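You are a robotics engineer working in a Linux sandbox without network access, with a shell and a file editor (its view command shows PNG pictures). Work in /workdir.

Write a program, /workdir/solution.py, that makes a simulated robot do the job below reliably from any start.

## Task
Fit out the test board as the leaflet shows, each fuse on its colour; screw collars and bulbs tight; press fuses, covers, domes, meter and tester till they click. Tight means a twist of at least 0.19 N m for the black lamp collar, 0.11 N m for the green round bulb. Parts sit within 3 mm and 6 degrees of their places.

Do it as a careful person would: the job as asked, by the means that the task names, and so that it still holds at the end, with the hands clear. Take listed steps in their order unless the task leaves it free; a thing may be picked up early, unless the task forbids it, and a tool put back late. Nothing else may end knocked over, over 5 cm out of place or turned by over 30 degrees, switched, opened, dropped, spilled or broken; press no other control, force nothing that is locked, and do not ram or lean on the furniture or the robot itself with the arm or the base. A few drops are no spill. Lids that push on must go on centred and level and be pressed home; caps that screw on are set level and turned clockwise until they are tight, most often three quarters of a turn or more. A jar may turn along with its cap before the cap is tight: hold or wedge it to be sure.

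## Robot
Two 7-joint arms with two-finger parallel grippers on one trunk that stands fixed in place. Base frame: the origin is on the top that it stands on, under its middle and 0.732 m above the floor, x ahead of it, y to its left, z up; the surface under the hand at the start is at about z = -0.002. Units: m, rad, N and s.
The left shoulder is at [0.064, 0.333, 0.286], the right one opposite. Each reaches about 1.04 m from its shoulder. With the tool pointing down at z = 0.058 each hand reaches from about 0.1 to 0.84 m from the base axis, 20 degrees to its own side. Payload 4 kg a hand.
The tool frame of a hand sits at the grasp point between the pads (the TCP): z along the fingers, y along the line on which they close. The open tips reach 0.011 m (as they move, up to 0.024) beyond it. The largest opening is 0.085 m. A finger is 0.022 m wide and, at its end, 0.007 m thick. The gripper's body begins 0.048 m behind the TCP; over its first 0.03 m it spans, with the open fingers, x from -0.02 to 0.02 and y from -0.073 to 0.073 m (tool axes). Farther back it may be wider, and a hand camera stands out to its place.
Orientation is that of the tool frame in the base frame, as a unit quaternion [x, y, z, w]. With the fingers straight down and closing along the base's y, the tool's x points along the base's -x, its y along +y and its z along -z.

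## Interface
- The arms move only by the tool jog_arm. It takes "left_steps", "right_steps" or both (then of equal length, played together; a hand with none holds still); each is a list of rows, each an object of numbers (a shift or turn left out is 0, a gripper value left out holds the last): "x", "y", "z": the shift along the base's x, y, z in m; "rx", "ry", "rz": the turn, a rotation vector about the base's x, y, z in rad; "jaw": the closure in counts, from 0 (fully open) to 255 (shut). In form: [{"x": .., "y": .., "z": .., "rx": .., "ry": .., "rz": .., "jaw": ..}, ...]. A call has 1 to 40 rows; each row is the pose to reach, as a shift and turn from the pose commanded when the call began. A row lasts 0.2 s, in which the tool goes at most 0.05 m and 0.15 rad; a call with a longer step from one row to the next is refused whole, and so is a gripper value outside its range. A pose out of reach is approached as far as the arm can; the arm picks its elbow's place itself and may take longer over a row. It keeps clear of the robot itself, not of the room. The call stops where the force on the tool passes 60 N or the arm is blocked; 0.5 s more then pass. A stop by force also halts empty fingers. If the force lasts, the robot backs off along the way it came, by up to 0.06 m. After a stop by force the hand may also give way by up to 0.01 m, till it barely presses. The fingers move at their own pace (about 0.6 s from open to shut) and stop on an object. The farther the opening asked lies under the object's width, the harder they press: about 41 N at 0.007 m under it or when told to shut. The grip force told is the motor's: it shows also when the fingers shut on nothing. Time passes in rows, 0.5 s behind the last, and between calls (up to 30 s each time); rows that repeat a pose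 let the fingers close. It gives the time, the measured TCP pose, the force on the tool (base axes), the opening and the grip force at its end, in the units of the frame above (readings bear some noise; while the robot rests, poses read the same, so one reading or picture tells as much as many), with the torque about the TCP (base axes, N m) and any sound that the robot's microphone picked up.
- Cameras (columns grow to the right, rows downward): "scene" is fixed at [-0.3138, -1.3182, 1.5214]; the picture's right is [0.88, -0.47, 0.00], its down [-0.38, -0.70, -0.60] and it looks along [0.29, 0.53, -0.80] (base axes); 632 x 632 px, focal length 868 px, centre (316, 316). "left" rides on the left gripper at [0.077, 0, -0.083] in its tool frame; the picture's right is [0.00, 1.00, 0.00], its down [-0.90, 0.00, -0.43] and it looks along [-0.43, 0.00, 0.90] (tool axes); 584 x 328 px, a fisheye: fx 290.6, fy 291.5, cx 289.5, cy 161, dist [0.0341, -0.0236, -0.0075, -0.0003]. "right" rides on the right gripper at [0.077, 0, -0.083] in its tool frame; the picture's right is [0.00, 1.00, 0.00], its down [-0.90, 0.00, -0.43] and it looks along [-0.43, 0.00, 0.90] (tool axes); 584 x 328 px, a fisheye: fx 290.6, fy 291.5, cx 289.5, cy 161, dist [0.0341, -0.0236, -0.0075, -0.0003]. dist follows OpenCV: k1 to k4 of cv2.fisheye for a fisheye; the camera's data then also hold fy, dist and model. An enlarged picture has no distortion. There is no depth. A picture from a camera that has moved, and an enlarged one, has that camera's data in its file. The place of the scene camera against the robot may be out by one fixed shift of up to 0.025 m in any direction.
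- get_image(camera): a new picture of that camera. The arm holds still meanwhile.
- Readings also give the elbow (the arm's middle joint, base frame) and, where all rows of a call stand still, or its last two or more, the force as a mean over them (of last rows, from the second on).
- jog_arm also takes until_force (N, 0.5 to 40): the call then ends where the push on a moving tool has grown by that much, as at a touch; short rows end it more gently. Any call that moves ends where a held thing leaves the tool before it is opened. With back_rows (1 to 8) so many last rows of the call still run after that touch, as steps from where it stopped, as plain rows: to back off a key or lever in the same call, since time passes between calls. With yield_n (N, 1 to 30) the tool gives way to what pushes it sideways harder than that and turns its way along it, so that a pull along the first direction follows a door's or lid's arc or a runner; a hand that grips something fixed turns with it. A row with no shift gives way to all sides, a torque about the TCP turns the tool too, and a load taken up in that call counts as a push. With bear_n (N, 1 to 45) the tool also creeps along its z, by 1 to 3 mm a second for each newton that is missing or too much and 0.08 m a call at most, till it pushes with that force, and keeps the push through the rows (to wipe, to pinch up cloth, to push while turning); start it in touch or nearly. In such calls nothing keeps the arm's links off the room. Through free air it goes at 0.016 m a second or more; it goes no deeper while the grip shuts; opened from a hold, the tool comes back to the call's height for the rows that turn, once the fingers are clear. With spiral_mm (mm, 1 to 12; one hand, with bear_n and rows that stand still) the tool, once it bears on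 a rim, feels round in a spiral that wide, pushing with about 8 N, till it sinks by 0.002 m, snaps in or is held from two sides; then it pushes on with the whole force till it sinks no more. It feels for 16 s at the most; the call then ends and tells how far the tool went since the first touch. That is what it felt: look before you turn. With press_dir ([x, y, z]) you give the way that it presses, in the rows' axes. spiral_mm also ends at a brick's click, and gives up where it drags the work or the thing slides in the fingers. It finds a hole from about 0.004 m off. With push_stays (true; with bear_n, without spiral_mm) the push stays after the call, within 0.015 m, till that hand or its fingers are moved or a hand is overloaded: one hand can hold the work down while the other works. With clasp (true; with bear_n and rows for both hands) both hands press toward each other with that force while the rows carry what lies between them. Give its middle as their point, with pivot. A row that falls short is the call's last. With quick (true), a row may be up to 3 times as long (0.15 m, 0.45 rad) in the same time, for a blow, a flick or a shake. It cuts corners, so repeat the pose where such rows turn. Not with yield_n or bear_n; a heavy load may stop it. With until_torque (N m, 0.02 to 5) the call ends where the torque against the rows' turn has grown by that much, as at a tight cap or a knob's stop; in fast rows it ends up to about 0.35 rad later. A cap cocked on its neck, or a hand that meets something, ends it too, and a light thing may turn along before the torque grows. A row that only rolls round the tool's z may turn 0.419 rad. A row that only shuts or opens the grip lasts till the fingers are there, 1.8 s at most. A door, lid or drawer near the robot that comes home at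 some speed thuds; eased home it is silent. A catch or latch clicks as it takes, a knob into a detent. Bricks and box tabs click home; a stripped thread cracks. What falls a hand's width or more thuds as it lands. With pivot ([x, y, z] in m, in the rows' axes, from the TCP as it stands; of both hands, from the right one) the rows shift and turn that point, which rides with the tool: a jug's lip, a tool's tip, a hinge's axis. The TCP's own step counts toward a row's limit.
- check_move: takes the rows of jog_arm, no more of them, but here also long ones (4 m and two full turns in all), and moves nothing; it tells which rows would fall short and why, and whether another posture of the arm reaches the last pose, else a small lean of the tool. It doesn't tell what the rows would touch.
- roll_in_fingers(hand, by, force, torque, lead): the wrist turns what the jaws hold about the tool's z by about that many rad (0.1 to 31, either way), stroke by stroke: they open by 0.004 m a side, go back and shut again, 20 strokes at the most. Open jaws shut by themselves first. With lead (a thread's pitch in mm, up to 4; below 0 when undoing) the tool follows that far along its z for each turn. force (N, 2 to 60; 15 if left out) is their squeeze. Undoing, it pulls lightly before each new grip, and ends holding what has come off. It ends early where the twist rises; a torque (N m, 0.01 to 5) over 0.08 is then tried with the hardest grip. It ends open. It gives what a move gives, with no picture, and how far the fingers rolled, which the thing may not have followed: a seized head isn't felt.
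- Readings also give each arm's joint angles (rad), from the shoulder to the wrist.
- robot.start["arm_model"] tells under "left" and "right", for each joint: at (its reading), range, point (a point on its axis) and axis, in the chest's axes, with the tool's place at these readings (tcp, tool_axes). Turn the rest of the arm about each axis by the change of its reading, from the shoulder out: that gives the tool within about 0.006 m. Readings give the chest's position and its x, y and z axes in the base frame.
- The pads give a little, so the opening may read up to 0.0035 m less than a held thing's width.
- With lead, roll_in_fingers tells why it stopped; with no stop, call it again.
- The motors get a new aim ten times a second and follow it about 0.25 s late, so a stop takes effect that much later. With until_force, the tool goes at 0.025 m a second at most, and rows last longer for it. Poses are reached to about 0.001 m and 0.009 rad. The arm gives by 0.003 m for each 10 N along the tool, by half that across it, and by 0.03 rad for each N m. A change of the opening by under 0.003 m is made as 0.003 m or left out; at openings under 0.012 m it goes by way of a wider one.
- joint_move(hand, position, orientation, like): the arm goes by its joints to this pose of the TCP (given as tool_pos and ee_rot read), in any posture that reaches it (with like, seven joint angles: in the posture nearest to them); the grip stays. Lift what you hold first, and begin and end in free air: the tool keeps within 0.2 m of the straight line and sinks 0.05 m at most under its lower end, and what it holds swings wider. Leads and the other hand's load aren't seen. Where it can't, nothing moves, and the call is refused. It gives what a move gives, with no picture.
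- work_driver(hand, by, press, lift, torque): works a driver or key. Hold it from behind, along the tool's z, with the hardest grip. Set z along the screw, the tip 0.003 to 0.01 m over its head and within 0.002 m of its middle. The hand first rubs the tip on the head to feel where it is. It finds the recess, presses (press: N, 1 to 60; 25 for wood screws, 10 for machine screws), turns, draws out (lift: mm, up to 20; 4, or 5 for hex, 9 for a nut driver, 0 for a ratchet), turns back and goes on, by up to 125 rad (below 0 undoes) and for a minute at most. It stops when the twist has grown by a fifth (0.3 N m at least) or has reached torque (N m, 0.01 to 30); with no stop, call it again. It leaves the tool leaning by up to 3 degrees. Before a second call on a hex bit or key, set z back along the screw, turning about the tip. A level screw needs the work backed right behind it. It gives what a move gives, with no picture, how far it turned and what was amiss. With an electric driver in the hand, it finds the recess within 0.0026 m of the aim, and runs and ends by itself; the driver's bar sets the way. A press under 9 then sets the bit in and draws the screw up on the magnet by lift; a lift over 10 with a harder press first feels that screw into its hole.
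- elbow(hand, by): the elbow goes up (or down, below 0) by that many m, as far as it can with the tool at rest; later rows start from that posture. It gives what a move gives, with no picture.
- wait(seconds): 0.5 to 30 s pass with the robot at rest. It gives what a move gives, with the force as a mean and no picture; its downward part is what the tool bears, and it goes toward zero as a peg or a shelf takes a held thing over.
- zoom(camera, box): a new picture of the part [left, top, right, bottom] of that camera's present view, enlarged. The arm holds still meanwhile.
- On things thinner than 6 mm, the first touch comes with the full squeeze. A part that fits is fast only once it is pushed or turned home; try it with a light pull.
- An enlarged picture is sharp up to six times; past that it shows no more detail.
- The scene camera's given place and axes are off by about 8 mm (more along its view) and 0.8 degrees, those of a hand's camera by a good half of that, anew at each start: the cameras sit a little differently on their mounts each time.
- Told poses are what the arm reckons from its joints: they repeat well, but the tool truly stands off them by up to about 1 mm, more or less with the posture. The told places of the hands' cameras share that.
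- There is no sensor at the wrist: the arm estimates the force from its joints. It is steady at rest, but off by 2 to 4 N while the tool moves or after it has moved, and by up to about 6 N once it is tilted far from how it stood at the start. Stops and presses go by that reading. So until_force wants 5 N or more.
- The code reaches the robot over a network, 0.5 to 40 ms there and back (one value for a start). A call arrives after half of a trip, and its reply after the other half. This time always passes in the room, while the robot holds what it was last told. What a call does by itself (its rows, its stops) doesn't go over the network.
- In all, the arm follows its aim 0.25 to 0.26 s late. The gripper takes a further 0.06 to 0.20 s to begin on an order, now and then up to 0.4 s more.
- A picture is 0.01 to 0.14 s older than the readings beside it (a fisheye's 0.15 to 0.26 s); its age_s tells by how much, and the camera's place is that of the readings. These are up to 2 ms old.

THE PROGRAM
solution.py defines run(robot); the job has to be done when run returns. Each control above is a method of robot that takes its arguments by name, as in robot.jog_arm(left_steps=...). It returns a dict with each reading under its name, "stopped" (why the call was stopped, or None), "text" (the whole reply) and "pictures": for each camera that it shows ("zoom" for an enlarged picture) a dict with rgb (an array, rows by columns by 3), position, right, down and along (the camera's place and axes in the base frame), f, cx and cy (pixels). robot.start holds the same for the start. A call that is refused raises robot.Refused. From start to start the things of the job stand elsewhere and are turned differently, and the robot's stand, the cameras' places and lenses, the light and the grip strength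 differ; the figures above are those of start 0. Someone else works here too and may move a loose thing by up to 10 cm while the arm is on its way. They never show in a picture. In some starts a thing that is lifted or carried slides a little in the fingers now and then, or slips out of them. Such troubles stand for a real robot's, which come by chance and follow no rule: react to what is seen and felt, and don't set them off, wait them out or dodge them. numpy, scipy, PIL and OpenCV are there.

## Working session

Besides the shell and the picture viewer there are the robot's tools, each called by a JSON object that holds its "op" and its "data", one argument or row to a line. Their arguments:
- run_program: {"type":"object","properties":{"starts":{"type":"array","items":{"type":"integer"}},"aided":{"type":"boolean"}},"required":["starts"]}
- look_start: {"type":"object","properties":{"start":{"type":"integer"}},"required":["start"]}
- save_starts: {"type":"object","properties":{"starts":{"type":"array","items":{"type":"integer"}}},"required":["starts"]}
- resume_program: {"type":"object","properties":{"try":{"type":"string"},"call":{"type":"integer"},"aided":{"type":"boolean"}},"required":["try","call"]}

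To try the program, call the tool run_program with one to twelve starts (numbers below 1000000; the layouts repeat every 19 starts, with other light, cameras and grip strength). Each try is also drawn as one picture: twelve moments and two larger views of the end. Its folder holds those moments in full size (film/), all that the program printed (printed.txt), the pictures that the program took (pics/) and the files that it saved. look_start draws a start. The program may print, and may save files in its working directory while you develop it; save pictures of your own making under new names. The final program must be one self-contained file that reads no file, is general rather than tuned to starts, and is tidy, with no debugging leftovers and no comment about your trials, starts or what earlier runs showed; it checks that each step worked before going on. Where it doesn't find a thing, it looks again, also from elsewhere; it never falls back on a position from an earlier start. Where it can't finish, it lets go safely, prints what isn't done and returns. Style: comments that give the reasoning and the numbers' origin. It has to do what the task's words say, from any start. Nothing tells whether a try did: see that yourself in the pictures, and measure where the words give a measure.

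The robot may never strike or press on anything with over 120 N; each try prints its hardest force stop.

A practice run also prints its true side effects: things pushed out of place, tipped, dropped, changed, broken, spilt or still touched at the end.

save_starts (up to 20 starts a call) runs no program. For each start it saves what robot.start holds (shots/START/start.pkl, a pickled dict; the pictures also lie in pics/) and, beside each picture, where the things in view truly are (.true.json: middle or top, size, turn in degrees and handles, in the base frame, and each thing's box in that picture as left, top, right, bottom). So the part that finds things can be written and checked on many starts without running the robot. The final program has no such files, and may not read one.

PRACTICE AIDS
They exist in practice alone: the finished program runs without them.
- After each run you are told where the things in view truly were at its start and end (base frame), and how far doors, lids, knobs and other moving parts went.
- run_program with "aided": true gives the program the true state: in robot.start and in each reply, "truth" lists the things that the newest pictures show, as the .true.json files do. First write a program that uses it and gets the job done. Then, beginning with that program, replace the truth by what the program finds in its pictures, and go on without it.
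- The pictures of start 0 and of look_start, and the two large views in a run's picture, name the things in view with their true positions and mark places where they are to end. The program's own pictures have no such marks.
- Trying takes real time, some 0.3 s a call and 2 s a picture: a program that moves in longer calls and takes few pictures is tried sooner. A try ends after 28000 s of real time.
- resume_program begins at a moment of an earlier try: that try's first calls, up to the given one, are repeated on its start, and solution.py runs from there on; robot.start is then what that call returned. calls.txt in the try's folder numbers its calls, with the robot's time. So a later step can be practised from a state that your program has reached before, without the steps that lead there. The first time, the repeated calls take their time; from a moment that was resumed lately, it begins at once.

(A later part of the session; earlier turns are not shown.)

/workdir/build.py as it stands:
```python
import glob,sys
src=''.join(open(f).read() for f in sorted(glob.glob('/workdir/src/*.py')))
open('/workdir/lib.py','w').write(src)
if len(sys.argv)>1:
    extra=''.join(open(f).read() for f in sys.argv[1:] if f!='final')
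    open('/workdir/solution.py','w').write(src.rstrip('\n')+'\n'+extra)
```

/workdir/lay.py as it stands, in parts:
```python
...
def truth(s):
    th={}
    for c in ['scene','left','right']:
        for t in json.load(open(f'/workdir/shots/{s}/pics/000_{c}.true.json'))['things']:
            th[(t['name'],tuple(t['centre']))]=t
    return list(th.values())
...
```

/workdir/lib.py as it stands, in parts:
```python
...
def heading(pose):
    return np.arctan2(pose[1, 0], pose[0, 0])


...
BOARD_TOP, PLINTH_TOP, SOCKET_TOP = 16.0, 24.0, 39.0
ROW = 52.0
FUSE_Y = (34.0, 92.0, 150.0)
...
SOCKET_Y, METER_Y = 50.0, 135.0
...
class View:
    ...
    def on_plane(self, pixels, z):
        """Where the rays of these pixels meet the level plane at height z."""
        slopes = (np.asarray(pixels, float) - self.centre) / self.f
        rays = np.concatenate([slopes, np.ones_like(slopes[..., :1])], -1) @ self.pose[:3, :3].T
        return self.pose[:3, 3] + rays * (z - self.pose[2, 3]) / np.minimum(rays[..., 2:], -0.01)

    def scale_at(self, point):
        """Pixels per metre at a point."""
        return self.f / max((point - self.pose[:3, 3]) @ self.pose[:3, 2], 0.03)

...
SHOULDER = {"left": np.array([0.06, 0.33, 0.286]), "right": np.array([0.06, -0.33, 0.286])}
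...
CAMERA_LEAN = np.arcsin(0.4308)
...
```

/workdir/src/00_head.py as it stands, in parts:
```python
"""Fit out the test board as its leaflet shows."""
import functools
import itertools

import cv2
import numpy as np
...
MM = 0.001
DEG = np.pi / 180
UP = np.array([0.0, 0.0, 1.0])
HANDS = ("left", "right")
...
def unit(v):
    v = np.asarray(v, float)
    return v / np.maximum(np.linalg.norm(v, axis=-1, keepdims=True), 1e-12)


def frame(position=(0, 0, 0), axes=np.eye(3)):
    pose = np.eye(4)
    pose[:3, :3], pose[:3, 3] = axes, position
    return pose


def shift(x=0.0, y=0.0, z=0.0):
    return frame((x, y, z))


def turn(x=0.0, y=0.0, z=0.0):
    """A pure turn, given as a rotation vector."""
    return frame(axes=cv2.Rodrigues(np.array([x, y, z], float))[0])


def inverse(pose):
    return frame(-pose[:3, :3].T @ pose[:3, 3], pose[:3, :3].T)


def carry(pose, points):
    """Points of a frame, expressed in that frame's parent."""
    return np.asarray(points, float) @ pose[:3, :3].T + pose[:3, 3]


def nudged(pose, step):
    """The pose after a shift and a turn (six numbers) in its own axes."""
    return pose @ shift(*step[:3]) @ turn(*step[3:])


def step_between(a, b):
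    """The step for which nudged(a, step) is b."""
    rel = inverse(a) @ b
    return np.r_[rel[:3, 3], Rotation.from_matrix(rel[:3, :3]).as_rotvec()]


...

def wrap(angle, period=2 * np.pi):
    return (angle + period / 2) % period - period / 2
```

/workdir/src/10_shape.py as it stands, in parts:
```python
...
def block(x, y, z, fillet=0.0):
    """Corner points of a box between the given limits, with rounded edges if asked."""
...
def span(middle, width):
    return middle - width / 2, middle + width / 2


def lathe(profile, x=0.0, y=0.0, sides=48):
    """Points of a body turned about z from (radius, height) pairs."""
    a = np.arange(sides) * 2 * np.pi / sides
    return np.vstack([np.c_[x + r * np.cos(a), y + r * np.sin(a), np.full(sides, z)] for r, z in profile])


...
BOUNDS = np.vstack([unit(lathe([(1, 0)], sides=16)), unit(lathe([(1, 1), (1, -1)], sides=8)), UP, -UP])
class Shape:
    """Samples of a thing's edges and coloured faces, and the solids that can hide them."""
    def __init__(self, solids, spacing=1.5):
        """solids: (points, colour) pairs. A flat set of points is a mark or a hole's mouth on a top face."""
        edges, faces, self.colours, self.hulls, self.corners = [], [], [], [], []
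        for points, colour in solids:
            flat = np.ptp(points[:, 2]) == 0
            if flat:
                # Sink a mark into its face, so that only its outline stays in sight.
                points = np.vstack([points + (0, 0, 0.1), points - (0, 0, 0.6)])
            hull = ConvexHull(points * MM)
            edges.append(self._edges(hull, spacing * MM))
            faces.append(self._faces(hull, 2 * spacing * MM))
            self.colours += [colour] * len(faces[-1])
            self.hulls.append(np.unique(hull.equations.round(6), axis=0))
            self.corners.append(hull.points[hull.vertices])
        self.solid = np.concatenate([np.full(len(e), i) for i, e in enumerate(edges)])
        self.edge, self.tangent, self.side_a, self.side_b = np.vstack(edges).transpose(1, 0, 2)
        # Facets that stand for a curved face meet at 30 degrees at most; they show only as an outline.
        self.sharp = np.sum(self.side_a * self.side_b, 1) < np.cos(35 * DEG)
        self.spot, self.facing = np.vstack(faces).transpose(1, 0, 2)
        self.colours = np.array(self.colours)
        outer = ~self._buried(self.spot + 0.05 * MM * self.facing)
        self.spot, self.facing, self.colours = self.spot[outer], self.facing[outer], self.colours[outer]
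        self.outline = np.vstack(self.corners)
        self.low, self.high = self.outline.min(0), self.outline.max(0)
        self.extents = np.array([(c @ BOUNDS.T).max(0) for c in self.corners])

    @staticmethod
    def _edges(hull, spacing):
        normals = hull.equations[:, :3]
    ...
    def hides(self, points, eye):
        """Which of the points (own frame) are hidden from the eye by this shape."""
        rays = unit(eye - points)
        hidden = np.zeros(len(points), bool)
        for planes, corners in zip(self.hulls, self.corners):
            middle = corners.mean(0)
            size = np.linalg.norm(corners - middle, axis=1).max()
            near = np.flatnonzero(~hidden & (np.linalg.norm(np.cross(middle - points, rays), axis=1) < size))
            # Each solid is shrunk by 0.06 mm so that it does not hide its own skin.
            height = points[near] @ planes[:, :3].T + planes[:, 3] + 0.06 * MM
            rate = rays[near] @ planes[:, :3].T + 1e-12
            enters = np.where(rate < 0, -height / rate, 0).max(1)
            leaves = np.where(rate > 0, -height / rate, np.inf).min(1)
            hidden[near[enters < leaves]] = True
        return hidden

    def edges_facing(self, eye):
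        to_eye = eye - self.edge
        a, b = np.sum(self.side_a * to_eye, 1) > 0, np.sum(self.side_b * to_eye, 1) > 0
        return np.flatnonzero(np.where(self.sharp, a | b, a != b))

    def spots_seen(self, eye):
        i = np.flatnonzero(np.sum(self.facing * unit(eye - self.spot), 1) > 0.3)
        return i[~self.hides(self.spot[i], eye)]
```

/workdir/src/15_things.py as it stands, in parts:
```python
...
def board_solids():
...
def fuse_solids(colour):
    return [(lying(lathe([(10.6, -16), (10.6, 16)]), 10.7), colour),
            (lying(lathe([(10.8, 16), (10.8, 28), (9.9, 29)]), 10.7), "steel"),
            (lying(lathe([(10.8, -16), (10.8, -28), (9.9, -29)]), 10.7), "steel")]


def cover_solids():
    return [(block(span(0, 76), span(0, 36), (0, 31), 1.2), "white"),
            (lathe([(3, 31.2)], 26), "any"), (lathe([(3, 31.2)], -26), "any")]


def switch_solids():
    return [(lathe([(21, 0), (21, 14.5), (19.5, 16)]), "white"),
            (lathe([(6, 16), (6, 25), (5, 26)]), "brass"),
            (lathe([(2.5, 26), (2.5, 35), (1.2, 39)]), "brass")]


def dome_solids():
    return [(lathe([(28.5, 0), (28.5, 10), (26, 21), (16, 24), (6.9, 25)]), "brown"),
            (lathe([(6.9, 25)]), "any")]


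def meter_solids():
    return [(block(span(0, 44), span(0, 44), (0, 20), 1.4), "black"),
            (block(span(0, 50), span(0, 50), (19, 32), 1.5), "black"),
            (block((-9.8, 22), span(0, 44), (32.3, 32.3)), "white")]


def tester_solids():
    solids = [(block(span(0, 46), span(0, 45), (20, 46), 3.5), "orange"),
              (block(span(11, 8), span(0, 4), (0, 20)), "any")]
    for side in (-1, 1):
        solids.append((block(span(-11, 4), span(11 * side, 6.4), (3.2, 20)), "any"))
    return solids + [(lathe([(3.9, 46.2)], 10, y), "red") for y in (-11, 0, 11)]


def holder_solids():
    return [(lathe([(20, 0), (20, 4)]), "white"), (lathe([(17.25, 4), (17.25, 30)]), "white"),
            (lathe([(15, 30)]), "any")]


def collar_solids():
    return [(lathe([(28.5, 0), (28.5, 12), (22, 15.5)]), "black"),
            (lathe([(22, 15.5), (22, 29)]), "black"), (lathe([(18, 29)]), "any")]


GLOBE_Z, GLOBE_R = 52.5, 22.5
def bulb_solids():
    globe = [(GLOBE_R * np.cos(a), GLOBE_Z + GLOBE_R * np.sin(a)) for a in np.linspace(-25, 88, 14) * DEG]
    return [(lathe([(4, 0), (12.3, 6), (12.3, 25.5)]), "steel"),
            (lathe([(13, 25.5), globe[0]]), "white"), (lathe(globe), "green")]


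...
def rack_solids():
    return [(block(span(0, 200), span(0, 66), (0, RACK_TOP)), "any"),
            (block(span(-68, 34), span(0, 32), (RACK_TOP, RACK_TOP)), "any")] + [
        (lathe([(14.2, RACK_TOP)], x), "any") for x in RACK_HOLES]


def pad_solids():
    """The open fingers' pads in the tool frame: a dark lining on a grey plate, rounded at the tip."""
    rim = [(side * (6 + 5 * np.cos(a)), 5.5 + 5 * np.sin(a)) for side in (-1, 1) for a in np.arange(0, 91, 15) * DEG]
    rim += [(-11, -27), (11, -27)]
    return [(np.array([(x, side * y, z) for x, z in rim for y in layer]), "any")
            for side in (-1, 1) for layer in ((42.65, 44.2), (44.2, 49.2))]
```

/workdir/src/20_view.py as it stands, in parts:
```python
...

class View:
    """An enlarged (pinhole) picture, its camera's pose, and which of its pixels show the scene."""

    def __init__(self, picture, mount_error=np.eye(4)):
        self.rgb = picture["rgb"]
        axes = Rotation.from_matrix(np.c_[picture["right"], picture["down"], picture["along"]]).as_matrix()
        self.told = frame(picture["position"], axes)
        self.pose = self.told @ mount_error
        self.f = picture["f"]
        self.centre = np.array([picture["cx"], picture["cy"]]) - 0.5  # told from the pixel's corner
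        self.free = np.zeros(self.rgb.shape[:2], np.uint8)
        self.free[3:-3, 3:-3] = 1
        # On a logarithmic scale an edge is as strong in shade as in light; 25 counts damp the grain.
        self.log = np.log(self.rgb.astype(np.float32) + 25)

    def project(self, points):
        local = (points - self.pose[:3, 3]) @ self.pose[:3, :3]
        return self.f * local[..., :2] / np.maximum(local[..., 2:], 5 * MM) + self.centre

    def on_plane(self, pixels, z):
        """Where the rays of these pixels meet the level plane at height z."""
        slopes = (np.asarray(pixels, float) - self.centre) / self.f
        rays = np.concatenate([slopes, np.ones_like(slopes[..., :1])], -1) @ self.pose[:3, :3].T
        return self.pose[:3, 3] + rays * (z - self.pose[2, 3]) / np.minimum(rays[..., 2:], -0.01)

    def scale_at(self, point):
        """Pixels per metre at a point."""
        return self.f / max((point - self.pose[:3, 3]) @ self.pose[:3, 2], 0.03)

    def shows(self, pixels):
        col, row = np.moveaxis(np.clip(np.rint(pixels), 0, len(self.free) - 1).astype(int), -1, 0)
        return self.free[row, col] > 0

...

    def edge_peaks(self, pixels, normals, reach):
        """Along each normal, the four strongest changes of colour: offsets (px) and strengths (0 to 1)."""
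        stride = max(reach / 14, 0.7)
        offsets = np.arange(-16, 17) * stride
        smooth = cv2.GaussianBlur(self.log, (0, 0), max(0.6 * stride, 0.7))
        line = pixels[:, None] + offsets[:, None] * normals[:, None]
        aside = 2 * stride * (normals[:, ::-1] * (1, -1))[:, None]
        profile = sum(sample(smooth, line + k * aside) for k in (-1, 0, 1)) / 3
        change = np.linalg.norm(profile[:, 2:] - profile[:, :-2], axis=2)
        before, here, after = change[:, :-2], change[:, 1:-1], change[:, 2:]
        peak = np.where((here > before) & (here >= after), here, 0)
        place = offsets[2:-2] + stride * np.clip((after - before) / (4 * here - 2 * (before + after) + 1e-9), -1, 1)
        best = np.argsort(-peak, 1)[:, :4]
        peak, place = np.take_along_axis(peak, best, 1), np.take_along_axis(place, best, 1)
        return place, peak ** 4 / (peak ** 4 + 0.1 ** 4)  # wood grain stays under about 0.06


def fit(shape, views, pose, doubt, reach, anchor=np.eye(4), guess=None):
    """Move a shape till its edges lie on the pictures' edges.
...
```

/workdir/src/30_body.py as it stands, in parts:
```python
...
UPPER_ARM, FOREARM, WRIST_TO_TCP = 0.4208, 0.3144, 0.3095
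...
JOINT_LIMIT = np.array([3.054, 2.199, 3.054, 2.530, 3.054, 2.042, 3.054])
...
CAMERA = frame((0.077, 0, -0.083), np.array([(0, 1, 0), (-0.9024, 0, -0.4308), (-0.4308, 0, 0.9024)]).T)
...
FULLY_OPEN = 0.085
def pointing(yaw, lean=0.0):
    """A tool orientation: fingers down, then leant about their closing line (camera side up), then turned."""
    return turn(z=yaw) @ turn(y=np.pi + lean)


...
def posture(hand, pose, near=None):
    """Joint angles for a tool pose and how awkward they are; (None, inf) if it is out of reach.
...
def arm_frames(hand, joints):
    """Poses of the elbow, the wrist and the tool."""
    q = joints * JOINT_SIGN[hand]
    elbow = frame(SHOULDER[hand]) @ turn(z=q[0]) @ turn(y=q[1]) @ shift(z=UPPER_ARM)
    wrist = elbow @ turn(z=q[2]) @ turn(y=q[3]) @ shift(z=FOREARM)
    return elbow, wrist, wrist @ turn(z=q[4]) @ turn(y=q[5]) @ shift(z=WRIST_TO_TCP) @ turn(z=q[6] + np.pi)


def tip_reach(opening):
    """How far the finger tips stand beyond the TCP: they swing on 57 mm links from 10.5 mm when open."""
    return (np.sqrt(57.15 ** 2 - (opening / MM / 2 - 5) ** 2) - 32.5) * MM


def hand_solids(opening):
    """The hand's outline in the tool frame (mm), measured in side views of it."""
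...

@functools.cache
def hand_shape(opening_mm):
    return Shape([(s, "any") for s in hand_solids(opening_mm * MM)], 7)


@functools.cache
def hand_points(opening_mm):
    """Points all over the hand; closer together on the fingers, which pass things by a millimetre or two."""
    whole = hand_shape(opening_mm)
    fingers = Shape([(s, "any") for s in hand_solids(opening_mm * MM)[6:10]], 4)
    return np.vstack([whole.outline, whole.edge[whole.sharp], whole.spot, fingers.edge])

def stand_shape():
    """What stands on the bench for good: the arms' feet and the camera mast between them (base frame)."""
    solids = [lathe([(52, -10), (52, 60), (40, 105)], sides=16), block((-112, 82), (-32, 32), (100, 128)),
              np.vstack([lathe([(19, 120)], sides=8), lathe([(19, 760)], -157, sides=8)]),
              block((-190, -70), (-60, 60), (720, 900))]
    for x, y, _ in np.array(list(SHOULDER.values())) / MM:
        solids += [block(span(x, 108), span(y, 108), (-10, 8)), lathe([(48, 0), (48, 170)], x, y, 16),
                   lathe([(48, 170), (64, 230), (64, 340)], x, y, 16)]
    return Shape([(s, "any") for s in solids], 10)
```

```bash
cd /workdir && python3 - <<'E'
import re
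def sub(f,a,b):
    s=open(f).read(); assert a in s,(f,a); open(f,'w').write(s.replace(a,b,1))
sub('src/00_head.py','import functools\n','import copy\nimport functools\n')
sub('src/00_head.py','import itertools\n','import itertools\nfrom collections import namedtuple\n')
sub('src/00_head.py','def wrap(','''def angle_between(a, b):
    return np.arccos(np.clip(unit(a) @ unit(b), -1, 1))


def apart(a, b):
    """The distance between two poses' origins."""
    return np.linalg.norm(a[:3, 3] - b[:3, 3])


def raised(pose, height):
    return shift(z=height) @ pose


def wrap(''')
sub('src/10_shape.py','''        self.extents = np.array([(c @ BOUNDS.T).max(0) for c in self.corners])
''','''        self.extents = np.array([(c @ BOUNDS.T).max(0) for c in self.corners])
        self.middles = np.array([c.mean(0) for c in self.corners])
        self.radii = np.array([np.linalg.norm(c - c.mean(0), axis=1).max() for c in self.corners])
''')
sub('src/10_shape.py','''        for planes, corners in zip(self.hulls, self.corners):
            middle = corners.mean(0)
            size = np.linalg.norm(corners - middle, axis=1).max()
            near = np.flatnonzero(~hidden & (np.linalg.norm(np.cross(middle - points, rays), axis=1) < size))
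''','''        to_eye = eye - self.middles
        passes = np.sum(to_eye ** 2, 1) - (rays @ to_eye.T) ** 2 < self.radii ** 2
        for solid in np.flatnonzero(passes.any(0)):
            planes, near = self.hulls[solid], np.flatnonzero(passes[:, solid] & ~hidden)
''')
sub('src/10_shape.py','''    def spots_seen(self, eye):
        i = np.flatnonzero(np.sum(self.facing * unit(eye - self.spot), 1) > 0.3)
        return i[~self.hides(self.spot[i], eye)]
''','''    def spots_facing(self, eye):
        return np.flatnonzero(np.sum(self.facing * unit(eye - self.spot), 1) > 0.3)


class Body:
    """A shape at a pose in the base frame."""

    def __init__(self, shape, pose):
        self.shape, self.pose = shape, pose

    @property
    def middle(self):
        return carry(self.pose, (self.shape.low + self.shape.high) / 2)

    def distance(self, points, limit):
        return self.shape.distance(carry(inverse(self.pose), points), limit)

    def hides(self, points, eye):
        own = inverse(self.pose)
        return self.shape.hides(carry(own, points), carry(own, eye))
''')
s=open('src/20_view.py').read()
a=s.index('class View:'); b=s.index('    def project(')
s=s[:a]+'''class View:
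    """An enlarged (pinhole) picture, its camera's pose, and the bodies that may block its sight."""

    def __init__(self, picture, mount_error=np.eye(4), blockers=()):
        self.rgb, self.blockers = picture["rgb"], list(blockers)
        axes = Rotation.from_matrix(np.c_[picture["right"], picture["down"], picture["along"]]).as_matrix()
        self.told = frame(picture["position"], axes)
        self.pose = self.told @ mount_error
        self.f = picture["f"]
        self.centre = np.array([picture["cx"], picture["cy"]]) - 0.5  # told from the pixel's corner
        # On a logarithmic scale an edge is as strong in shade as in light; 25 counts damp the grain.
        self.log = np.log(self.rgb.astype(np.float32) + 25)

    def without(self, *bodies):
        """The same view for looking at bodies that are among its blockers."""
        view = copy.copy(self)
        view.blockers = [b for b in self.blockers if b not in bodies]
        return view

'''+s[b:]
a=s.index('    def shows('); b=s.index('    def edge_peaks(')
s=s[:a]+'''    def frames(self, points):
        pixels = self.project(points)
        return np.all((pixels > 3) & (pixels < len(self.rgb) - 4), -1)

    def sees(self, points, *more_blockers):
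        seen = self.frames(points)
        for body in [*more_blockers, *self.blockers]:
            seen[seen] = ~body.hides(points[seen], self.pose[:3, 3])
        return seen

    def edge_samples(self, shape, pose, most=2000):
        """The shape's edge samples in sight: their indices, pixels and normals in the picture."""
        eye = carry(inverse(pose), self.pose[:3, 3])
        i = shape.edges_facing(eye)
        i = i[self.frames(carry(pose, shape.edge[i]))]
        # An edge seen nearly end on has no direction in the picture.
        i = i[np.abs(np.sum(shape.tangent[i] * unit(eye - shape.edge[i]), 1)) < 0.94]
        i = i[::1 + len(i) // most]
        i = i[self.sees(carry(pose, shape.edge[i]), Body(shape, pose))]
        pixels = self.project(carry(pose, shape.edge[i]))
        along = unit(self.project(carry(pose, shape.edge[i] + 0.1 * MM * shape.tangent[i])) - pixels)
        return i, pixels, along[:, ::-1] * (1, -1)

'''+s[b:]
s+='''

def search(shape, views, guess, doubt, reach, enough, anchor=np.eye(4), tries=30):
    """Fit from starts scattered by doubt round the guess, till one finds this share of the edges."""
    scatter = np.random.default_rng(0).normal(size=(tries, 6)) * doubt * np.linspace(0, 1.5, tries)[:, None] ** 0.5
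    best = guess, 0.0
    for step in scatter:
        found = fit(shape, views, nudged(guess @ anchor, step) @ inverse(anchor), doubt, reach, anchor, guess)
        if found[1] > best[1]:
            best = max(found, fit(shape, views, found[0], doubt, reach, anchor, guess), key=lambda f: f[1])
        if best[1] > enough:
            break
    return best
'''
open('src/20_view.py','w').write(s)
sub('src/15_things.py','def pad_solids','''def leaflet_solids():
    """An A3 card, 420 by 297, that leans back by 30 degrees; the origin is at the middle of its foot."""
    return [(np.array([(x + t, y, z) for x, z in ((0, 0), (148.5, 257)) for t in (0, 2) for y in (-210, 210)]), "any"),
            (block((2, 188), span(0, 420), (0, 1)), "any")]


def pad_solids''')
E
cat > src/40_arm.py <<'E'


# ----------------------------------------------------------------------------
# One arm with its fingers and camera
# ----------------------------------------------------------------------------

class Setback(Exception):
    """A step did not go as planned; the message says how."""


LINKS = [Shape([(lathe([(55, -50), (55, length / MM + 50)], sides=12), "any")], 15) for length in (UPPER_ARM, FOREARM)]


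class Arm:
    def __init__(self, robot, hand):
        self.robot, self.hand = robot, hand
        self.lens = robot.start["pictures"][hand]
        self.mount_error = np.eye(4)  # the camera's true pose in its told frame
        self.note(robot.start)

    def note(self, reply):
        def reading(name):
            return np.array(reply[f"{self.hand}_{name}"], float)

        self.pose = frame(reading("tool_pos"), Rotation.from_quat(reading("ee_rot")).as_matrix())
        self.joints, self.force = reading("joint angles"), reading("ft_force")
        self.opening = float(reading("grip_width"))
        return reply

    def bodies(self):
        """The hand, the upper arm and the forearm as they stand."""
        elbow, wrist, _ = arm_frames(self.hand, self.joints)
        return [Body(hand_shape(round(self.opening / MM)), self.pose),
                Body(LINKS[0], elbow @ shift(z=-UPPER_ARM)), Body(LINKS[1], wrist @ shift(z=-FOREARM))]

    def jog(self, poses, opening=None, **options):
        rows = []
        for pose in poses:
            spin = Rotation.from_matrix(pose[:3, :3] @ self.pose[:3, :3].T).as_rotvec()
            step = np.r_[pose[:3, 3] - self.pose[:3, 3], spin].round(5)
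            rows.append(dict(zip(("x", "y", "z", "rx", "ry", "rz"), step.tolist())))
            if opening is not None:
                rows[-1]["jaw"] = round(255 * float(np.clip(1 - opening / FULLY_OPEN, 0, 1)))
        return self.note(self.robot.jog_arm(**{f"{self.hand}_steps": rows}, **options))

    def line(self, goal, speed=0.12, **options):
        """Go straight to a pose. The last row is repeated, as the arm lags and a picture is older still."""
        step = step_between(self.pose, goal)
        rows = int(max(np.linalg.norm(step[:3]) / (0.2 * speed), np.linalg.norm(step[3:]) / 0.12)) + 1
        parts = np.linspace(0, 1, min(rows, 38) + 1)[1:]
        return self.jog([nudged(self.pose, step * part) for part in (*parts, 1, 1)], **options)

    def fingers(self, opening):
        return self.jog([self.pose] * 2, opening)

    def swing(self, joints, pose=None):
        """Go by the joints to a posture."""
        pose = arm_frames(self.hand, joints)[2] if pose is None else pose
        return self.note(self.robot.joint_move(
            hand=self.hand, position=pose[:3, 3].tolist(), like=joints.tolist(),
            orientation=Rotation.from_matrix(pose[:3, :3]).as_quat().tolist()))

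    def picture(self, target, radius):
        """An enlarged picture of what lies within about this radius of a point."""
        x, y, depth = carry(inverse(self.pose @ CAMERA @ self.mount_error), target)
        slopes = np.array([(x - radius, y), (x + radius, y)]) / max(depth, 0.05)
        size = np.linalg.norm(slopes, axis=1, keepdims=True)
        ends = self.lens["f"] * np.arctan(size) * slopes / size + (self.lens["cx"], self.lens["cy"])  # a fisheye
        rows, columns = self.lens["rgb"].shape[:2]
        left, row = np.clip(ends[0, 0], 0, columns - 40), np.clip(ends[:, 1].mean(), 6, rows - 6)
        # The picture is the square round the box, so a flat box sets its middle and width.
        box = [left, row - 5, np.clip(ends[1, 0], left + 40, columns), row + 5]
        return self.robot.zoom(camera=self.hand, box=[int(side) for side in box])["pictures"]["zoom"]
E
cat > src/45_kinds.py <<'E'


# ----------------------------------------------------------------------------
# The kinds of part, and how each can be held
# ----------------------------------------------------------------------------

ROUND = 24  # a round part is tried at every 15 degrees
PINCH_DEPTH = 8.0  # mm from the finger tips to the middle of the pinch
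Hold = namedtuple("Hold", "pose width lean cost")  # the tool's pose in the part's frame


class Kind:
    """A sort of part.

    turns: in how many turns about its z it is the same. grips, best first: the closing line's turn from the
    part's y (degrees), the part's width there and the pinch's height (mm).
    """

    def __init__(self, name, solids, colour, turns, grips):
        self.name, self.shape, self.colour, self.turns = name, Shape(solids, 1.2), colour, turns
        self.holds = []
        for rank, (closing, width, height) in enumerate(grips):
            for side, lean in itertools.product((0, 180) if turns == 1 else (0,), np.arange(-63, 64, 9) * DEG):
                # A leaning finger dips its corner, 6 mm off its middle line; the pinch moves up by as much.
                dip = 6 * abs(np.sin(lean)) - (PINCH_DEPTH - 5) * (1 - np.cos(lean))
                pose = (shift(z=(height + dip) * MM) @ pointing((closing + side) * DEG, lean)
                        @ shift(z=PINCH_DEPTH * MM - tip_reach(width * MM)))
                self.holds.append(Hold(pose, width * MM, lean, 0.5 * rank))
        self.holds.sort(key=lambda hold: hold.cost + abs(hold.lean))

    def alike(self, pose):
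        """All poses in which the part would look and fit the same."""
        return [pose @ turn(z=2 * np.pi * k / self.turns) for k in range(self.turns)]


# Each pinch is as low as the bench and the part's place on the board leave room for the tips.
FUSES = {colour: Kind(f"{colour} fuse", fuse_solids(colour), colour, 2, [(0, 21.2, 11)])
         for colour in ("blue", "yellow", "red")}
COVER = Kind("fuse cover", cover_solids(), "white", 2, [(0, 36, 18), (0, 36, 28), (90, 76, 20)])
SWITCH = Kind("switch", switch_solids(), "white", ROUND, [(0, 42, 15)])
DOME = Kind("switch dome", dome_solids(), "brown", ROUND, [(0, 57, 10.5)])
METER = Kind("meter", meter_solids(), "black", 1, [(0, 50, 29), (90, 50, 29)])
TESTER = Kind("tester", tester_solids(), "orange", 1, [(0, 45, 33), (90, 46, 33)])
HOLDER = Kind("lamp holder", holder_solids(), "white", ROUND, [(0, 34.5, 18)])
COLLAR = Kind("lamp collar", collar_solids(), "black", ROUND, [(0, 44, 25)])
BULB = Kind("bulb", bulb_solids(), "green", ROUND, [(0, 45, GLOBE_Z - 2)])
E
cat > src/50_world.py <<'E'


# ----------------------------------------------------------------------------
# What is where, and how a hand can get at it
# ----------------------------------------------------------------------------

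BOARD, RACK, LEAFLET = Shape(board_solids(), 2), Shape(rack_solids(), 2), Shape(leaflet_solids(), 6)
PADS = Shape(pad_solids(), 1)
HOVER = 0.07  # a lift that takes the tips, or a held part, over everything that lies on the bench
Reach = namedtuple("Reach", "cost arm hold part_pose joints")  # the joints are those at the hover height


class Part(Body):
    def __init__(self, kind, pose):
        super().__init__(kind.shape, pose)
        self.kind, self.fitted = kind, False
        self.arm = self.in_hand = None  # who holds it, and its pose in that tool's frame


class World:
    def __init__(self, robot):
        self.arms = [Arm(robot, hand) for hand in HANDS]
        self.board = None
        self.bench = 0.0  # its height is within a centimetre of this till the board is found
        self.fixtures, self.parts = [Body(stand_shape(), np.eye(4))], []

    def other(self, arm):
        return self.arms[1 - self.arms.index(arm)]

    def load(self, arm):
        return next((part for part in self.parts if part.arm is arm), None)

    def view(self, arm, target, radius):
        if load := self.load(arm):
            load.pose = arm.pose @ load.in_hand
        blockers = arm.bodies() + self.other(arm).bodies() + self.fixtures + self.parts
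        return View(arm.picture(target, radius), arm.mount_error, blockers)

    def room(self, points, limit, but=None, more=()):
        """How near the points come to anything that stands on the bench, up to limit."""
        low, high = points.min(0) - limit, points.max(0) + limit
        for body in [*self.fixtures, *self.parts, *more]:
            size = np.linalg.norm(body.shape.high - body.shape.low) / 2
            if body is not but and np.all(body.middle + size > low) and np.all(body.middle - size < high):
                limit = min(limit, body.distance(points, max(limit, 0)))
        return limit

    def cramp(self, tool, width, part):
        """A cost for how closely things stand round a hand that is open over a part; inf if it has no room."""
        fingers, rest = (carry(tool, points) for points in hand_points(round(open_for(width) / MM)))
        if fingers[:, 2].min() < self.bench + 1.5 * MM or rest[:, 2].min() < self.bench + 8 * MM:
            return np.inf
        cost = 0.0
        for points, least, ample in ((fingers, 1 * MM, 6 * MM), (rest, 6 * MM, 30 * MM)):
            room = self.room(points, ample, part)
            if room < least:
                return np.inf
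            cost += 1.5 * (1 - room / ample)
        return cost

    def reach(self, arm, hold, part, poses, most=np.inf):
        """The easiest way for an arm to have this hold on a part in any of the poses; None if it costs too much."""
        options, best = [], None
        for pose in poses:
            tool = pose @ hold.pose
            slant = 3 * angle_between(tool[:3, 2], -UP) + 6 * abs(tool[2, 1])
            if slant < most:
                joints, cost = posture(arm.hand, raised(tool, HOVER))
                if joints is not None:
                    options.append(Reach(cost + slant + 0.1 * abs(joints[6]), arm, hold, pose, joints))
        for option in sorted(options, key=lambda option: option.cost):
            if option.cost >= most:
                break
            tool = option.part_pose @ hold.pose
            joints, cost = posture(arm.hand, tool, option.joints)
            if joints is not None and np.abs(joints - option.joints).max() < 0.8:
                cost += option.cost + self.cramp(tool, hold.width, part)
                if cost < most and all(np.isfinite(self.cramp(raised(tool, HOVER * k / 3), hold.width, part))
                                       for k in (1, 2, 3)):
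                    best, most = option._replace(cost=cost), cost - 0.2
        return best

    def way_room(self, arm, start, end):
        """The least room, up to 25 mm, that hand, forearm and load have between two postures."""
        load, others, room = self.load(arm), self.other(arm).bodies(), 25 * MM
        riding = np.vstack(hand_points(round(arm.opening / MM)))[::3]
        if load:
            riding = np.vstack([riding, carry(load.in_hand, load.shape.spot[::10])])
        steps = np.linspace(start, end, int(np.abs(end - start).max() / 0.05) + 2)
        for joints in np.vstack([steps[k::4] for k in range(4)]):  # a blocked way shows early in coarse steps
            elbow, wrist, tool = arm_frames(arm.hand, joints)
            points = np.vstack([carry(tool, riding), carry(wrist @ shift(z=-FOREARM), LINKS[1].spot)])
            room = min(self.room(points, room, load, others), points[:, 2].min() - self.bench)
            if room <= 0:
                break
        return room

    def routes(self, arm, goal):
        """Clear ways to a posture, each as the postures to pass: straight, then higher, then by detours."""
        start = arm.joints
        needed = max(0.7 * min(self.way_room(arm, q, q) for q in (start, goal)), 1 * MM)

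        def above(joints, height):
            return posture(arm.hand, raised(arm_frames(arm.hand, joints)[2], height), joints)[0]

        vias = [[]]
        for height in (0.05, 0.12, 0.25):
            vias += [[above(q, height) for q in ends] for ends in ([start], [goal], [start, goal])]
        scatter = np.random.default_rng(0).normal(size=(120, 7)) * np.linspace(0.15, 0.7, 120)[:, None]
        for k, step in enumerate(scatter):
            via = start + (0.5, 0.15, 0.85)[k % 3] * (goal - start) + step
            vias.append([np.clip(via, 0.15 - JOINT_LIMIT, JOINT_LIMIT - 0.15)])
        for via in vias:
            way = [start, *via, goal]
            if all(q is not None for q in via) and all(self.way_room(arm, *leg) >= needed for leg in zip(way, way[1:])):
                yield way[1:]


def open_for(width):
    """An opening with 5 mm to spare on each side of a part."""
    return min(width + 10 * MM, FULLY_OPEN)
E
python3 - <<'E'
f='/workdir/src/30_body.py'; s=open(f).read()
a=s.index('@functools.cache\ndef hand_points'); b=s.index('def stand_shape')
s=s[:a]+'''@functools.cache
def hand_points(opening_mm):
    """Points all over the fingers, which pass things by a millimetre or two, and sparser ones over the rest."""
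    solids = [(s, "any") for s in hand_solids(opening_mm * MM)]
    fingers, rest = Shape(solids[6:10], 4), Shape(solids[:6] + solids[10:], 9)
    return (np.vstack([fingers.outline, fingers.edge, fingers.spot]),
            np.vstack([rest.outline, rest.edge[rest.sharp], rest.spot]))


'''+s[b:]
open(f,'w').write(s)
E
python3 -c "
import time;t=time.time()
from dev import *
print(time.time()-t,[len(p) for p in hand_points(40)],sys.version)"
```

```text
0.5445950031280518 [402, 1058] 3.13.15 (main, Aug  5 2026, 12:25:43) [GCC 15.3.0]
```

```bash
cd /workdir && cat > src/60_moves.py <<'E'


# ----------------------------------------------------------------------------
# Getting about
# ----------------------------------------------------------------------------

def swing_to(world, arm, joints, pose):
    for way in itertools.islice(world.routes(arm, joints), 4):
        setting_out = arm.joints
        try:
            for via in way[:-1]:
                arm.swing(via)
            arm.swing(joints, pose)
            return
        except arm.robot.Refused:
            if np.abs(arm.joints - setting_out).max() > 0.02:
                break
    raise Setback("no clear way there")


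def park(world, arm):
    """Put an arm high and out to its own side, where the other one never goes."""
    side = np.sign(SHOULDER[arm.hand][1])
    pose = frame(SHOULDER[arm.hand] + (0, 0.37 * side, 0.12)) @ pointing(-side * np.pi / 2)
    if apart(arm.pose, pose) > 0.02:
        swing_to(world, arm, posture(arm.hand, pose)[0], pose)


def travel(world, arm, joints, pose):
    park(world, world.other(arm))
    swing_to(world, arm, joints, pose)


def go_look(world, arm, target, distance, lean=CAMERA_LEAN, swivel=0.0):
    """Aim a hand's camera at a point from about this distance, tool lean and turn about the vertical."""
    outward = np.arctan2(*(target - SHOULDER[arm.hand])[1::-1])
    options = []
    for more_lean, more_swivel, stretch in itertools.product(
            np.arange(-30, 76, 15) * DEG, np.arange(-180, 180, 30) * DEG, (1, 1.3, 1.7)):
        pose = pointing(outward + np.pi + swivel + more_swivel, lean + more_lean)
        pose[:3, 3] = target - carry(pose @ CAMERA, (0, 0, distance * stretch))
        joints, cost = posture(arm.hand, pose, arm.joints)
        if joints is not None:
            options.append((cost + 2 * abs(more_lean) + abs(more_swivel) + 2 * stretch, joints, pose))
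    for _, joints, pose in sorted(options, key=lambda option: option[0]):
        eye, spot = carry(pose, CAMERA[:3, 3]), target[None] + 0.02 * UP
        hidden = any(body.hides(spot, eye)[0] for body in world.fixtures if body is not world.board)
        if not hidden and world.way_room(arm, joints, joints) > 20 * MM:
            return travel(world, arm, joints, pose)
    raise Setback("no place to look from")
E
cat > exp/spy.py <<'E'


import pickle as _pickle, time as _time, traceback as _tb
_LOG=open('log.txt','w',buffering=1)
np.set_printoptions(precision=2,suppress=True,linewidth=200)
def log(*a): print(*a,file=_LOG)
class Spy:
    def __init__(s,r):
        s.r,s.start,s.Refused=r,r.start,r.Refused; s.f=open('calls.pkl','wb'); s.n=0; s.truth={}; s.keep('start',{},r.start)
    def keep(s,name,kw,rep):
        if isinstance(rep,dict):
            for t in rep.get('truth',[]) or []: s.truth[(t['name'],tuple(np.round(t['centre'][:2],2)))]=t
            rep=dict(rep); rep['pictures']={c:dict(p,rgb=cv2.imencode('.png',p['rgb'],[cv2.IMWRITE_PNG_COMPRESSION,1])[1]) for c,p in (rep.get('pictures') or {}).items()}
        _pickle.dump((name,kw,rep),s.f); s.f.flush()
    def __getattr__(s,name):
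        def call(**kw):
            try: rep=getattr(s.r,name)(**kw)
            except s.Refused as e:
                log('  #',name,'REFUSED',str(e)[:300]); s.keep(name,kw,str(e)); raise
            s.n+=1; s.keep(name,kw,rep)
            h=kw.get('hand') or kw.get('camera') or ('left' if 'left_steps' in kw else 'right')
            o={k:v for k,v in kw.items() if k not in('left_steps','right_steps','hand','camera','position','orientation','like','box')}
            if name=='zoom': log('  #%d zoom'%s.n,h[0]); return rep
            if name=='jog_arm': r=kw[h+'_steps']; o['rows']=len(r); o['dz']=round(r[-1]['z']*1e3,1)
            extra=[l for l in rep['text'].split('\n') if l.strip() and not l.startswith(('left_','right_','chest','t:','truth'))]
            if h+'_tool_pos' in rep: log('  #%d %.1f'%(s.n,rep['t']),name,h[0],o,np.array(rep[h+'_tool_pos'])*1e3,'F',rep[h+'_ft_force'],'Tz',rep[h+'_ft_torque'][2],'w %.1f'%(rep[h+'_grip_width']*1e3),rep[h+'_grip_force'],' | '.join(extra)[:500])
            else: log('  #%d'%s.n,name,h[0],' | '.join(extra)[:500])
            return rep
        return call
_run=run
def run(robot):
    t=_time.process_time()
    try: _run(Spy(robot))
    except Exception: log(_tb.format_exc()); print('CRASH')
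    log('cpu',_time.process_time()-t)
E
cat > exp/manip1.py <<'E'
def blobs(view,mask,z,lo,hi):
    n,_,st,c=cv2.connectedComponentsWithStats(mask.astype(np.uint8))
    P=view.on_plane(c[1:],z) if n>1 else []
    return [p for p,a in zip(P,st[1:,4]) if lo<a/(view.scale_at(p)*MM)**2<hi]
def find_board(view):
    r,g,b=np.moveaxis(view.log,2,0); best=(0,None)
    for p in blobs(view,(r-g>.55)&(g-b<.3),.02,200,1100):
        for q in blobs(view,(b-r>.3),.02,200,1100):
            for i,j in itertools.permutations(FUSE_Y,2):
                if abs(np.linalg.norm(p-q)/abs(i-j)/MM-1)<.1:
                    d=(p-q)*np.sign(i-j); P=frame((p+q)/2)@turn(z=np.arctan2(d[1],d[0])-np.pi/2)@shift(ROW*MM,-(i+j)/2*MM,-PLINTH_TOP*MM)
                    P,s=fit(BOARD,[view],P,[.01]*3+[.015,.015,.03],.006)
                    if s>best[0]: best=(s,P)
    return best
def calibrate(world,arm):
    views,poses=[],[]
    for d,lean,sw in ((.5,CAMERA_LEAN,0),(.36,0,100*DEG),(.36,0,-100*DEG)):
        go_look(world,arm,world.board.middle,d,lean,sw)
        v=world.view(arm,world.board.middle,.68*d).without(world.board)
        P,s=search(BOARD,[v],world.board.pose,[.01]*3+[.02]*3,.008,.7); log('cal',s)
        views.append(v); poses.append(inverse(v.pose)@P)
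    pad=[]
    def res(x):
        P=nudged(world.board.pose,x[6:])
        r=[step_between(P,nudged(v.told,x[:6])@c)/np.r_[.0004,.0004,.0008,.003,.003,.001] for v,c in zip(views,poses)]
        r+=[step_between(arm.pose,nudged(v.told,x[:6])@p)[:3]/.0002 for p in pad]
        return np.concatenate(r+[P[2,:2]/.001,x[:6]/np.r_[[.005]*3,[.01]*3]])
    x=least_squares(res,np.zeros(12),x_scale=.001).x
    v.pose=nudged(v.told,x[:6]); v.blockers=[]
    T,s=search(PADS,[v],arm.pose,[.003]*3+[.003]*3,.003,.75,CAMERA); pad.append(inverse(v.pose)@T)
    x=least_squares(res,x,x_scale=.001).x; log('pads',s,x*1e3,abs(res(x)).max())
    arm.mount_error=nudged(np.eye(4),x[:6]); P=nudged(world.board.pose,x[6:]); world.board.pose=frame(P[:3,3])@turn(z=heading(P)); world.bench=P[2,3]
    log('board',P[:3,3]*1e3,heading(P)/DEG)
def plan(world,part,seat):
    best=None; most=np.inf
    for hold in part.kind.holds:
        for arm in world.arms:
            base=hold.cost+(.5 if arm.pose[2,3]>.35 else 0)
            b=world.reach(arm,hold,part,part.kind.alike(seat),most-base)
            a=b and world.reach(arm,hold,part,part.kind.alike(part.pose),most-base-b.cost)
            if a: best,most=(a,b),base+a.cost+b.cost-.2
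    return best
def pick(world,part,a):
    arm,hold=a.arm,a.hold
    arm.fingers(open_for(hold.width))
    travel(world,arm,a.joints,raised(a.part_pose@hold.pose,HOVER))
    v=world.view(arm,part.middle,.08).without(part)
    anchor=inverse(a.part_pose)@frame(part.middle)
    P,s=fit(part.shape,[v],a.part_pose,[.004,.004,.0003,.003,.003,.2 if part.kind.turns<ROUND or part.pose[2,2]<.9 else 1e-4],.005,anchor)
    P,s=fit(part.shape,[v],P,[.004,.004,.0003,.003,.003,.2 if part.kind.turns<ROUND or part.pose[2,2]<.9 else 1e-4],.002,anchor)
    log('pickfit %.2f'%s,step_between(a.part_pose@anchor,P@anchor)*1e3)
    T=P@hold.pose
    arm.line(raised(T,.03)); arm.line(T,.05); log('err',step_between(T,arm.pose)*1e3)
    arm.fingers(0); part.arm,part.in_hand=arm,inverse(arm.pose)@P
    arm.line(raised(arm.pose,HOVER))
def place(world,part,b,entry,force):
    arm,hold=b.arm,b.hold
    travel(world,arm,b.joints,raised(b.part_pose@hold.pose,HOVER))
    for h in (entry+.004,0):
        v=world.view(arm,b.part_pose[:3,3],.1)
        B,sb=fit(BOARD,[v.without(world.board)],world.board.pose,[.002,.002,.001,.002,.002,.005],.002)
        seat=B@inverse(world.board.pose)@b.part_pose
        P,s=fit(part.shape,[v.without(part)],part.pose,[.002,.0003,.002,.01,.05,.01],.003,hold.pose)
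        log('board %.2f'%sb,(seat-b.part_pose)[:3,3]*1e3,'inhand %.2f'%s,step_between(part.pose@hold.pose,P@hold.pose)*1e3)
        T=seat@inverse(P)@arm.pose
        if h: arm.line(raised(T,h))
    z=lambda:log('   off',(arm.pose-T)[:3,3]*1e3)
    arm.line(raised(T,-.001),.02,until_force=8); z()
    arm.jog([arm.pose]*10,bear_n=force,press_dir=[0,0,-1]); z()
    if part.kind is COLLAR:
        arm.note(arm.robot.roll_in_fingers(hand=arm.hand,by=12,force=20,torque=.25,lead=3)); z()
        world.view(arm,b.part_pose[:3,3],.06)
        arm.note(arm.robot.roll_in_fingers(hand=arm.hand,by=3,force=20,torque=.25,lead=3)); z()
    arm.fingers(open_for(hold.width)); z()
    part.arm=None; part.pose=b.part_pose
    arm.line(raised(arm.pose,HOVER))
    v=world.view(arm,part.middle,.08).without(part,world.board)
    P,s=fit(part.shape,[v],seat,[.001,.001,.005,.02,.02,.02],.004); log('after %.2f'%s,step_between(seat,P)*1e3)
def run(robot):
    world=World(robot); L,R=world.arms
    go_look(world,L,np.array([.35,-.05,0]),.55)
    s,P=find_board(world.view(L,np.array([.35,-.05,0]),.45)); log('board',s)
    world.board=Body(BOARD,P); world.fixtures+=[world.board,Body(LEAFLET,P@shift(.225,-.104)),Body(RACK,P@shift(.045,-.263))]
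    calibrate(world,L); calibrate(world,R); B=world.board.pose
    names={'fuse cover':COVER,'tumbler':SWITCH,'dome':DOME,'meter':METER,'tester':TESTER,'holder':HOLDER,'collar':COLLAR,'blue cart':FUSES['blue'],'red cart':FUSES['red'],'yellow cart':FUSES['yellow']}
    for arm,y in ((R,-.3),(L,.35)):
        X=carry(B,(0,y,0)); go_look(world,arm,X,.55); v=world.view(arm,X,.5); robot.get_image(camera=arm.hand)
        r,g,b=np.moveaxis(v.log,2,0)
        for p in blobs(v,(g-r>.35)&(g-b>.25),world.bench+.025,900,2500):
            c=[fit(BULB.shape,[v],Q,[.004,.004,.0003,.003,.003,.2],.006,inverse(Q)@frame(p)) for Q in [frame((*p[:2],world.bench+.0225))@turn(z=a)@turn(y=78*DEG)@shift(z=-GLOBE_Z*MM) for a in np.arange(12)*30*DEG]]
            Q,s=max(c,key=lambda c:c[1]); log('bulb',p,s); world.parts.append(Part(BULB,Q))
    robot.get_image(camera='scene')
    for t in robot.truth.values():
        k=[k for n,k in names.items() if n in t['name']][0]
        Q=frame(t['centre'])@turn(z=(t['yaw']+90)*DEG)@turn(y=-t['tilt']*DEG)@frame(-(k.shape.low+k.shape.high)/2)
        Q[2,3]+=world.bench-carry(Q,k.shape.outline)[:,2].min()
        if all(apart(Q,p.pose)>.02 for p in world.parts): world.parts.append(Part(k,Q))
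    log(len(world.parts),'parts')
    jobs=[(FUSES[c],-ROW,y,24,16,45) for c,y in zip(FUSES,FUSE_Y)][:2]+[(COVER,-ROW,34,24,22,45),(SWITCH,-ROW,-52,24,5,15),(DOME,-ROW,-52,24,39,45),(METER,ROW,METER_Y,16,19,45),(TESTER,ROW,SOCKET_Y,19,20,45),(HOLDER,ROW,-52,24,5,15),(COLLAR,ROW,-52,24,30,10),(BULB,ROW,-52,28,26,8)]
    for k,x,y,z,entry,force in jobs:
        seat=B@shift(x*MM,y*MM,z*MM); part=min([p for p in world.parts if p.kind is k],key=lambda p:apart(p.pose,shift(.4,-.2)))
        t=_time.time(); a,b=plan(world,part,seat); log('==',k.name,a.arm.hand,a.hold.lean/DEG,'%.2f %.2f t %.1f'%(a.cost,b.cost,_time.time()-t))
        pick(world,part,a); place(world,part,b,entry*MM,force)
    _pickle.dump((B,[a.mount_error for a in world.arms]),open('state.pkl','wb'))
E
python3 -c "
import json;print(json.load(open('shots/4/pics/000_scene.true.json'))['things'][0])"; python3 build.py exp/manip1.py exp/spy.py
```

```text
{'name': 'porcelain tumbler switch', 'centre': [0.544, 0.317, 0.014], 'size': [0.042, 0.042, 0.04], 'yaw': -158.0, 'tilt': 0, 'foot_top_z': [-0.006, 0.034], 'box': [72, 304, 100, 330]}
```

{"op": "run_program", "data": {
  "starts": [4],
  "aided": true
}}

```text
start 4: the program ran to its end; ended at 15 s after 3 calls; force stops 0; side effects: none; picture: runs/008_start4/film.png
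truly, at the start (base frame, m): porcelain tumbler switch middle [0.544, 0.317, 0.014], turned -158.0 degrees; porcelain lamp holder middle [0.542, -0.497, 0.009], turned 91.0 degrees; porcelain tumbler switch middle [0.471, 0.079, 0.014], turned -83.0 degrees; porcelain lamp holder middle [0.44, -0.49, 0.009], turned -54.0 degrees; red cartridge fuse middle [0.39, 0.36, 0.005], turned 146.0 degrees; yellow cartridge fuse middle [0.465, 0.148, 0.005], turned 107.0 degrees; blue cartridge fuse middle [0.208, 0.212, 0.005], turned -14.0 degrees; porcelain fuse cover middle [0.235, 0.107, 0.01], turned -136.0 degrees; porcelain fuse cover middle [0.307, 0.198, 0.01], turned 73.0 degrees; porcelain fuse cover middle [0.015, 0.153, 0.01], turned 132.0 degrees; brown switch dome middle [0.455, 0.236, 0.007], turned -97.0 degrees; brown switch dome middle [0.43, -0.633, 0.007], turned -149.0 degrees; square volt meter middle [0.537, -0.286, 0.01], turned 147.0 degrees; orange socket tester middle [0.16, -0.405, 0.016], turned -61.0 degrees; black lamp collar middle [0.485, -0.182, 0.009], turned -39.0 degrees; black lamp collar middle [0.528, -0.644, 0.009], turned -61.0 degrees
truly, at the end (base frame, m): porcelain tumbler switch middle [0.544, 0.317, 0.014], turned -158.0 degrees; porcelain lamp holder middle [0.542, -0.497, 0.009], turned 91.0 degrees; porcelain tumbler switch middle [0.471, 0.079, 0.014], turned -83.0 degrees; porcelain lamp holder middle [0.44, -0.49, 0.009], turned -54.0 degrees; red cartridge fuse middle [0.39, 0.36, 0.005], turned 146.0 degrees; yellow cartridge fuse middle [0.465, 0.148, 0.005], turned 107.0 degrees; blue cartridge fuse middle [0.208, 0.212, 0.005], turned -14.0 degrees; porcelain fuse cover middle [0.235, 0.107, 0.01], turned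 -136.0 degrees; porcelain fuse cover middle [0.307, 0.198, 0.01], turned 73.0 degrees; porcelain fuse cover middle [0.015, 0.153, 0.01], turned 132.0 degrees; brown switch dome middle [0.455, 0.236, 0.007], turned -97.0 degrees; brown switch dome middle [0.43, -0.633, 0.007], turned -149.0 degrees; square volt meter middle [0.537, -0.286, 0.01], turned 147.0 degrees; orange socket tester middle [0.16, -0.405, 0.016], turned -61.0 degrees; black lamp collar middle [0.485, -0.182, 0.009], turned -39.0 degrees; black lamp collar middle [0.528, -0.644, 0.009], turned -61.0 degrees
CRASH
```

```bash
cd /workdir && cat runs/008_start4/log.txt | cut -c1-400; ls runs/008_start4/pics; cat runs/008_start4/pics/*zoom.json
```

```text
  #1 7.8 joint_move r {} [  59.8 -700.1  406.3] F [0.4, 0.5, -0.5] Tz -0.12 w 85.2 0.0 
  #2 15.5 joint_move l {} [329.5 -23.4 441.6] F [-1.2, -1.4, 1.2] Tz 0.1 w 85.2 0.1 
  #3 zoom l
board 0
Traceback (most recent call last):
  File "solution.py", line 1010, in run
    try: _run(Spy(robot))
         ~~~~^^^^^^^^^^^^
  File "solution.py", line 956, in run
    world.board=Body(BOARD,P); world.fixtures+=[world.board,Body(LEAFLET,P@shift(.225,-.104)),Body(RACK,P@shift(.045,-.263))]
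                                                                         ~^~~~~~~~~~~~~~~~~~
ValueError: matmul: Input operand 0 does not have enough dimensions (has 0, gufunc core with signature (n?,k),(k,m?)->(n?,m?) requires 1)

cpu 0.19493284300000002
000_left.json
000_left.png
000_right.json
000_right.png
000_scene.json
000_scene.png
005_zoom.json
005_zoom.png
{"position": [0.3514, -0.0502, 0.5502], "right": [-0.7951, -0.6065, 0.0013], "down": [-0.6065, 0.7951, -0.0029], "along": [0.0007, -0.0031, -1.0], "f": 361.2, "cx": 293.8, "cy": 291.8, "age_s": 0.166}
```

View /workdir/runs/008_start4/pics/005_zoom.png

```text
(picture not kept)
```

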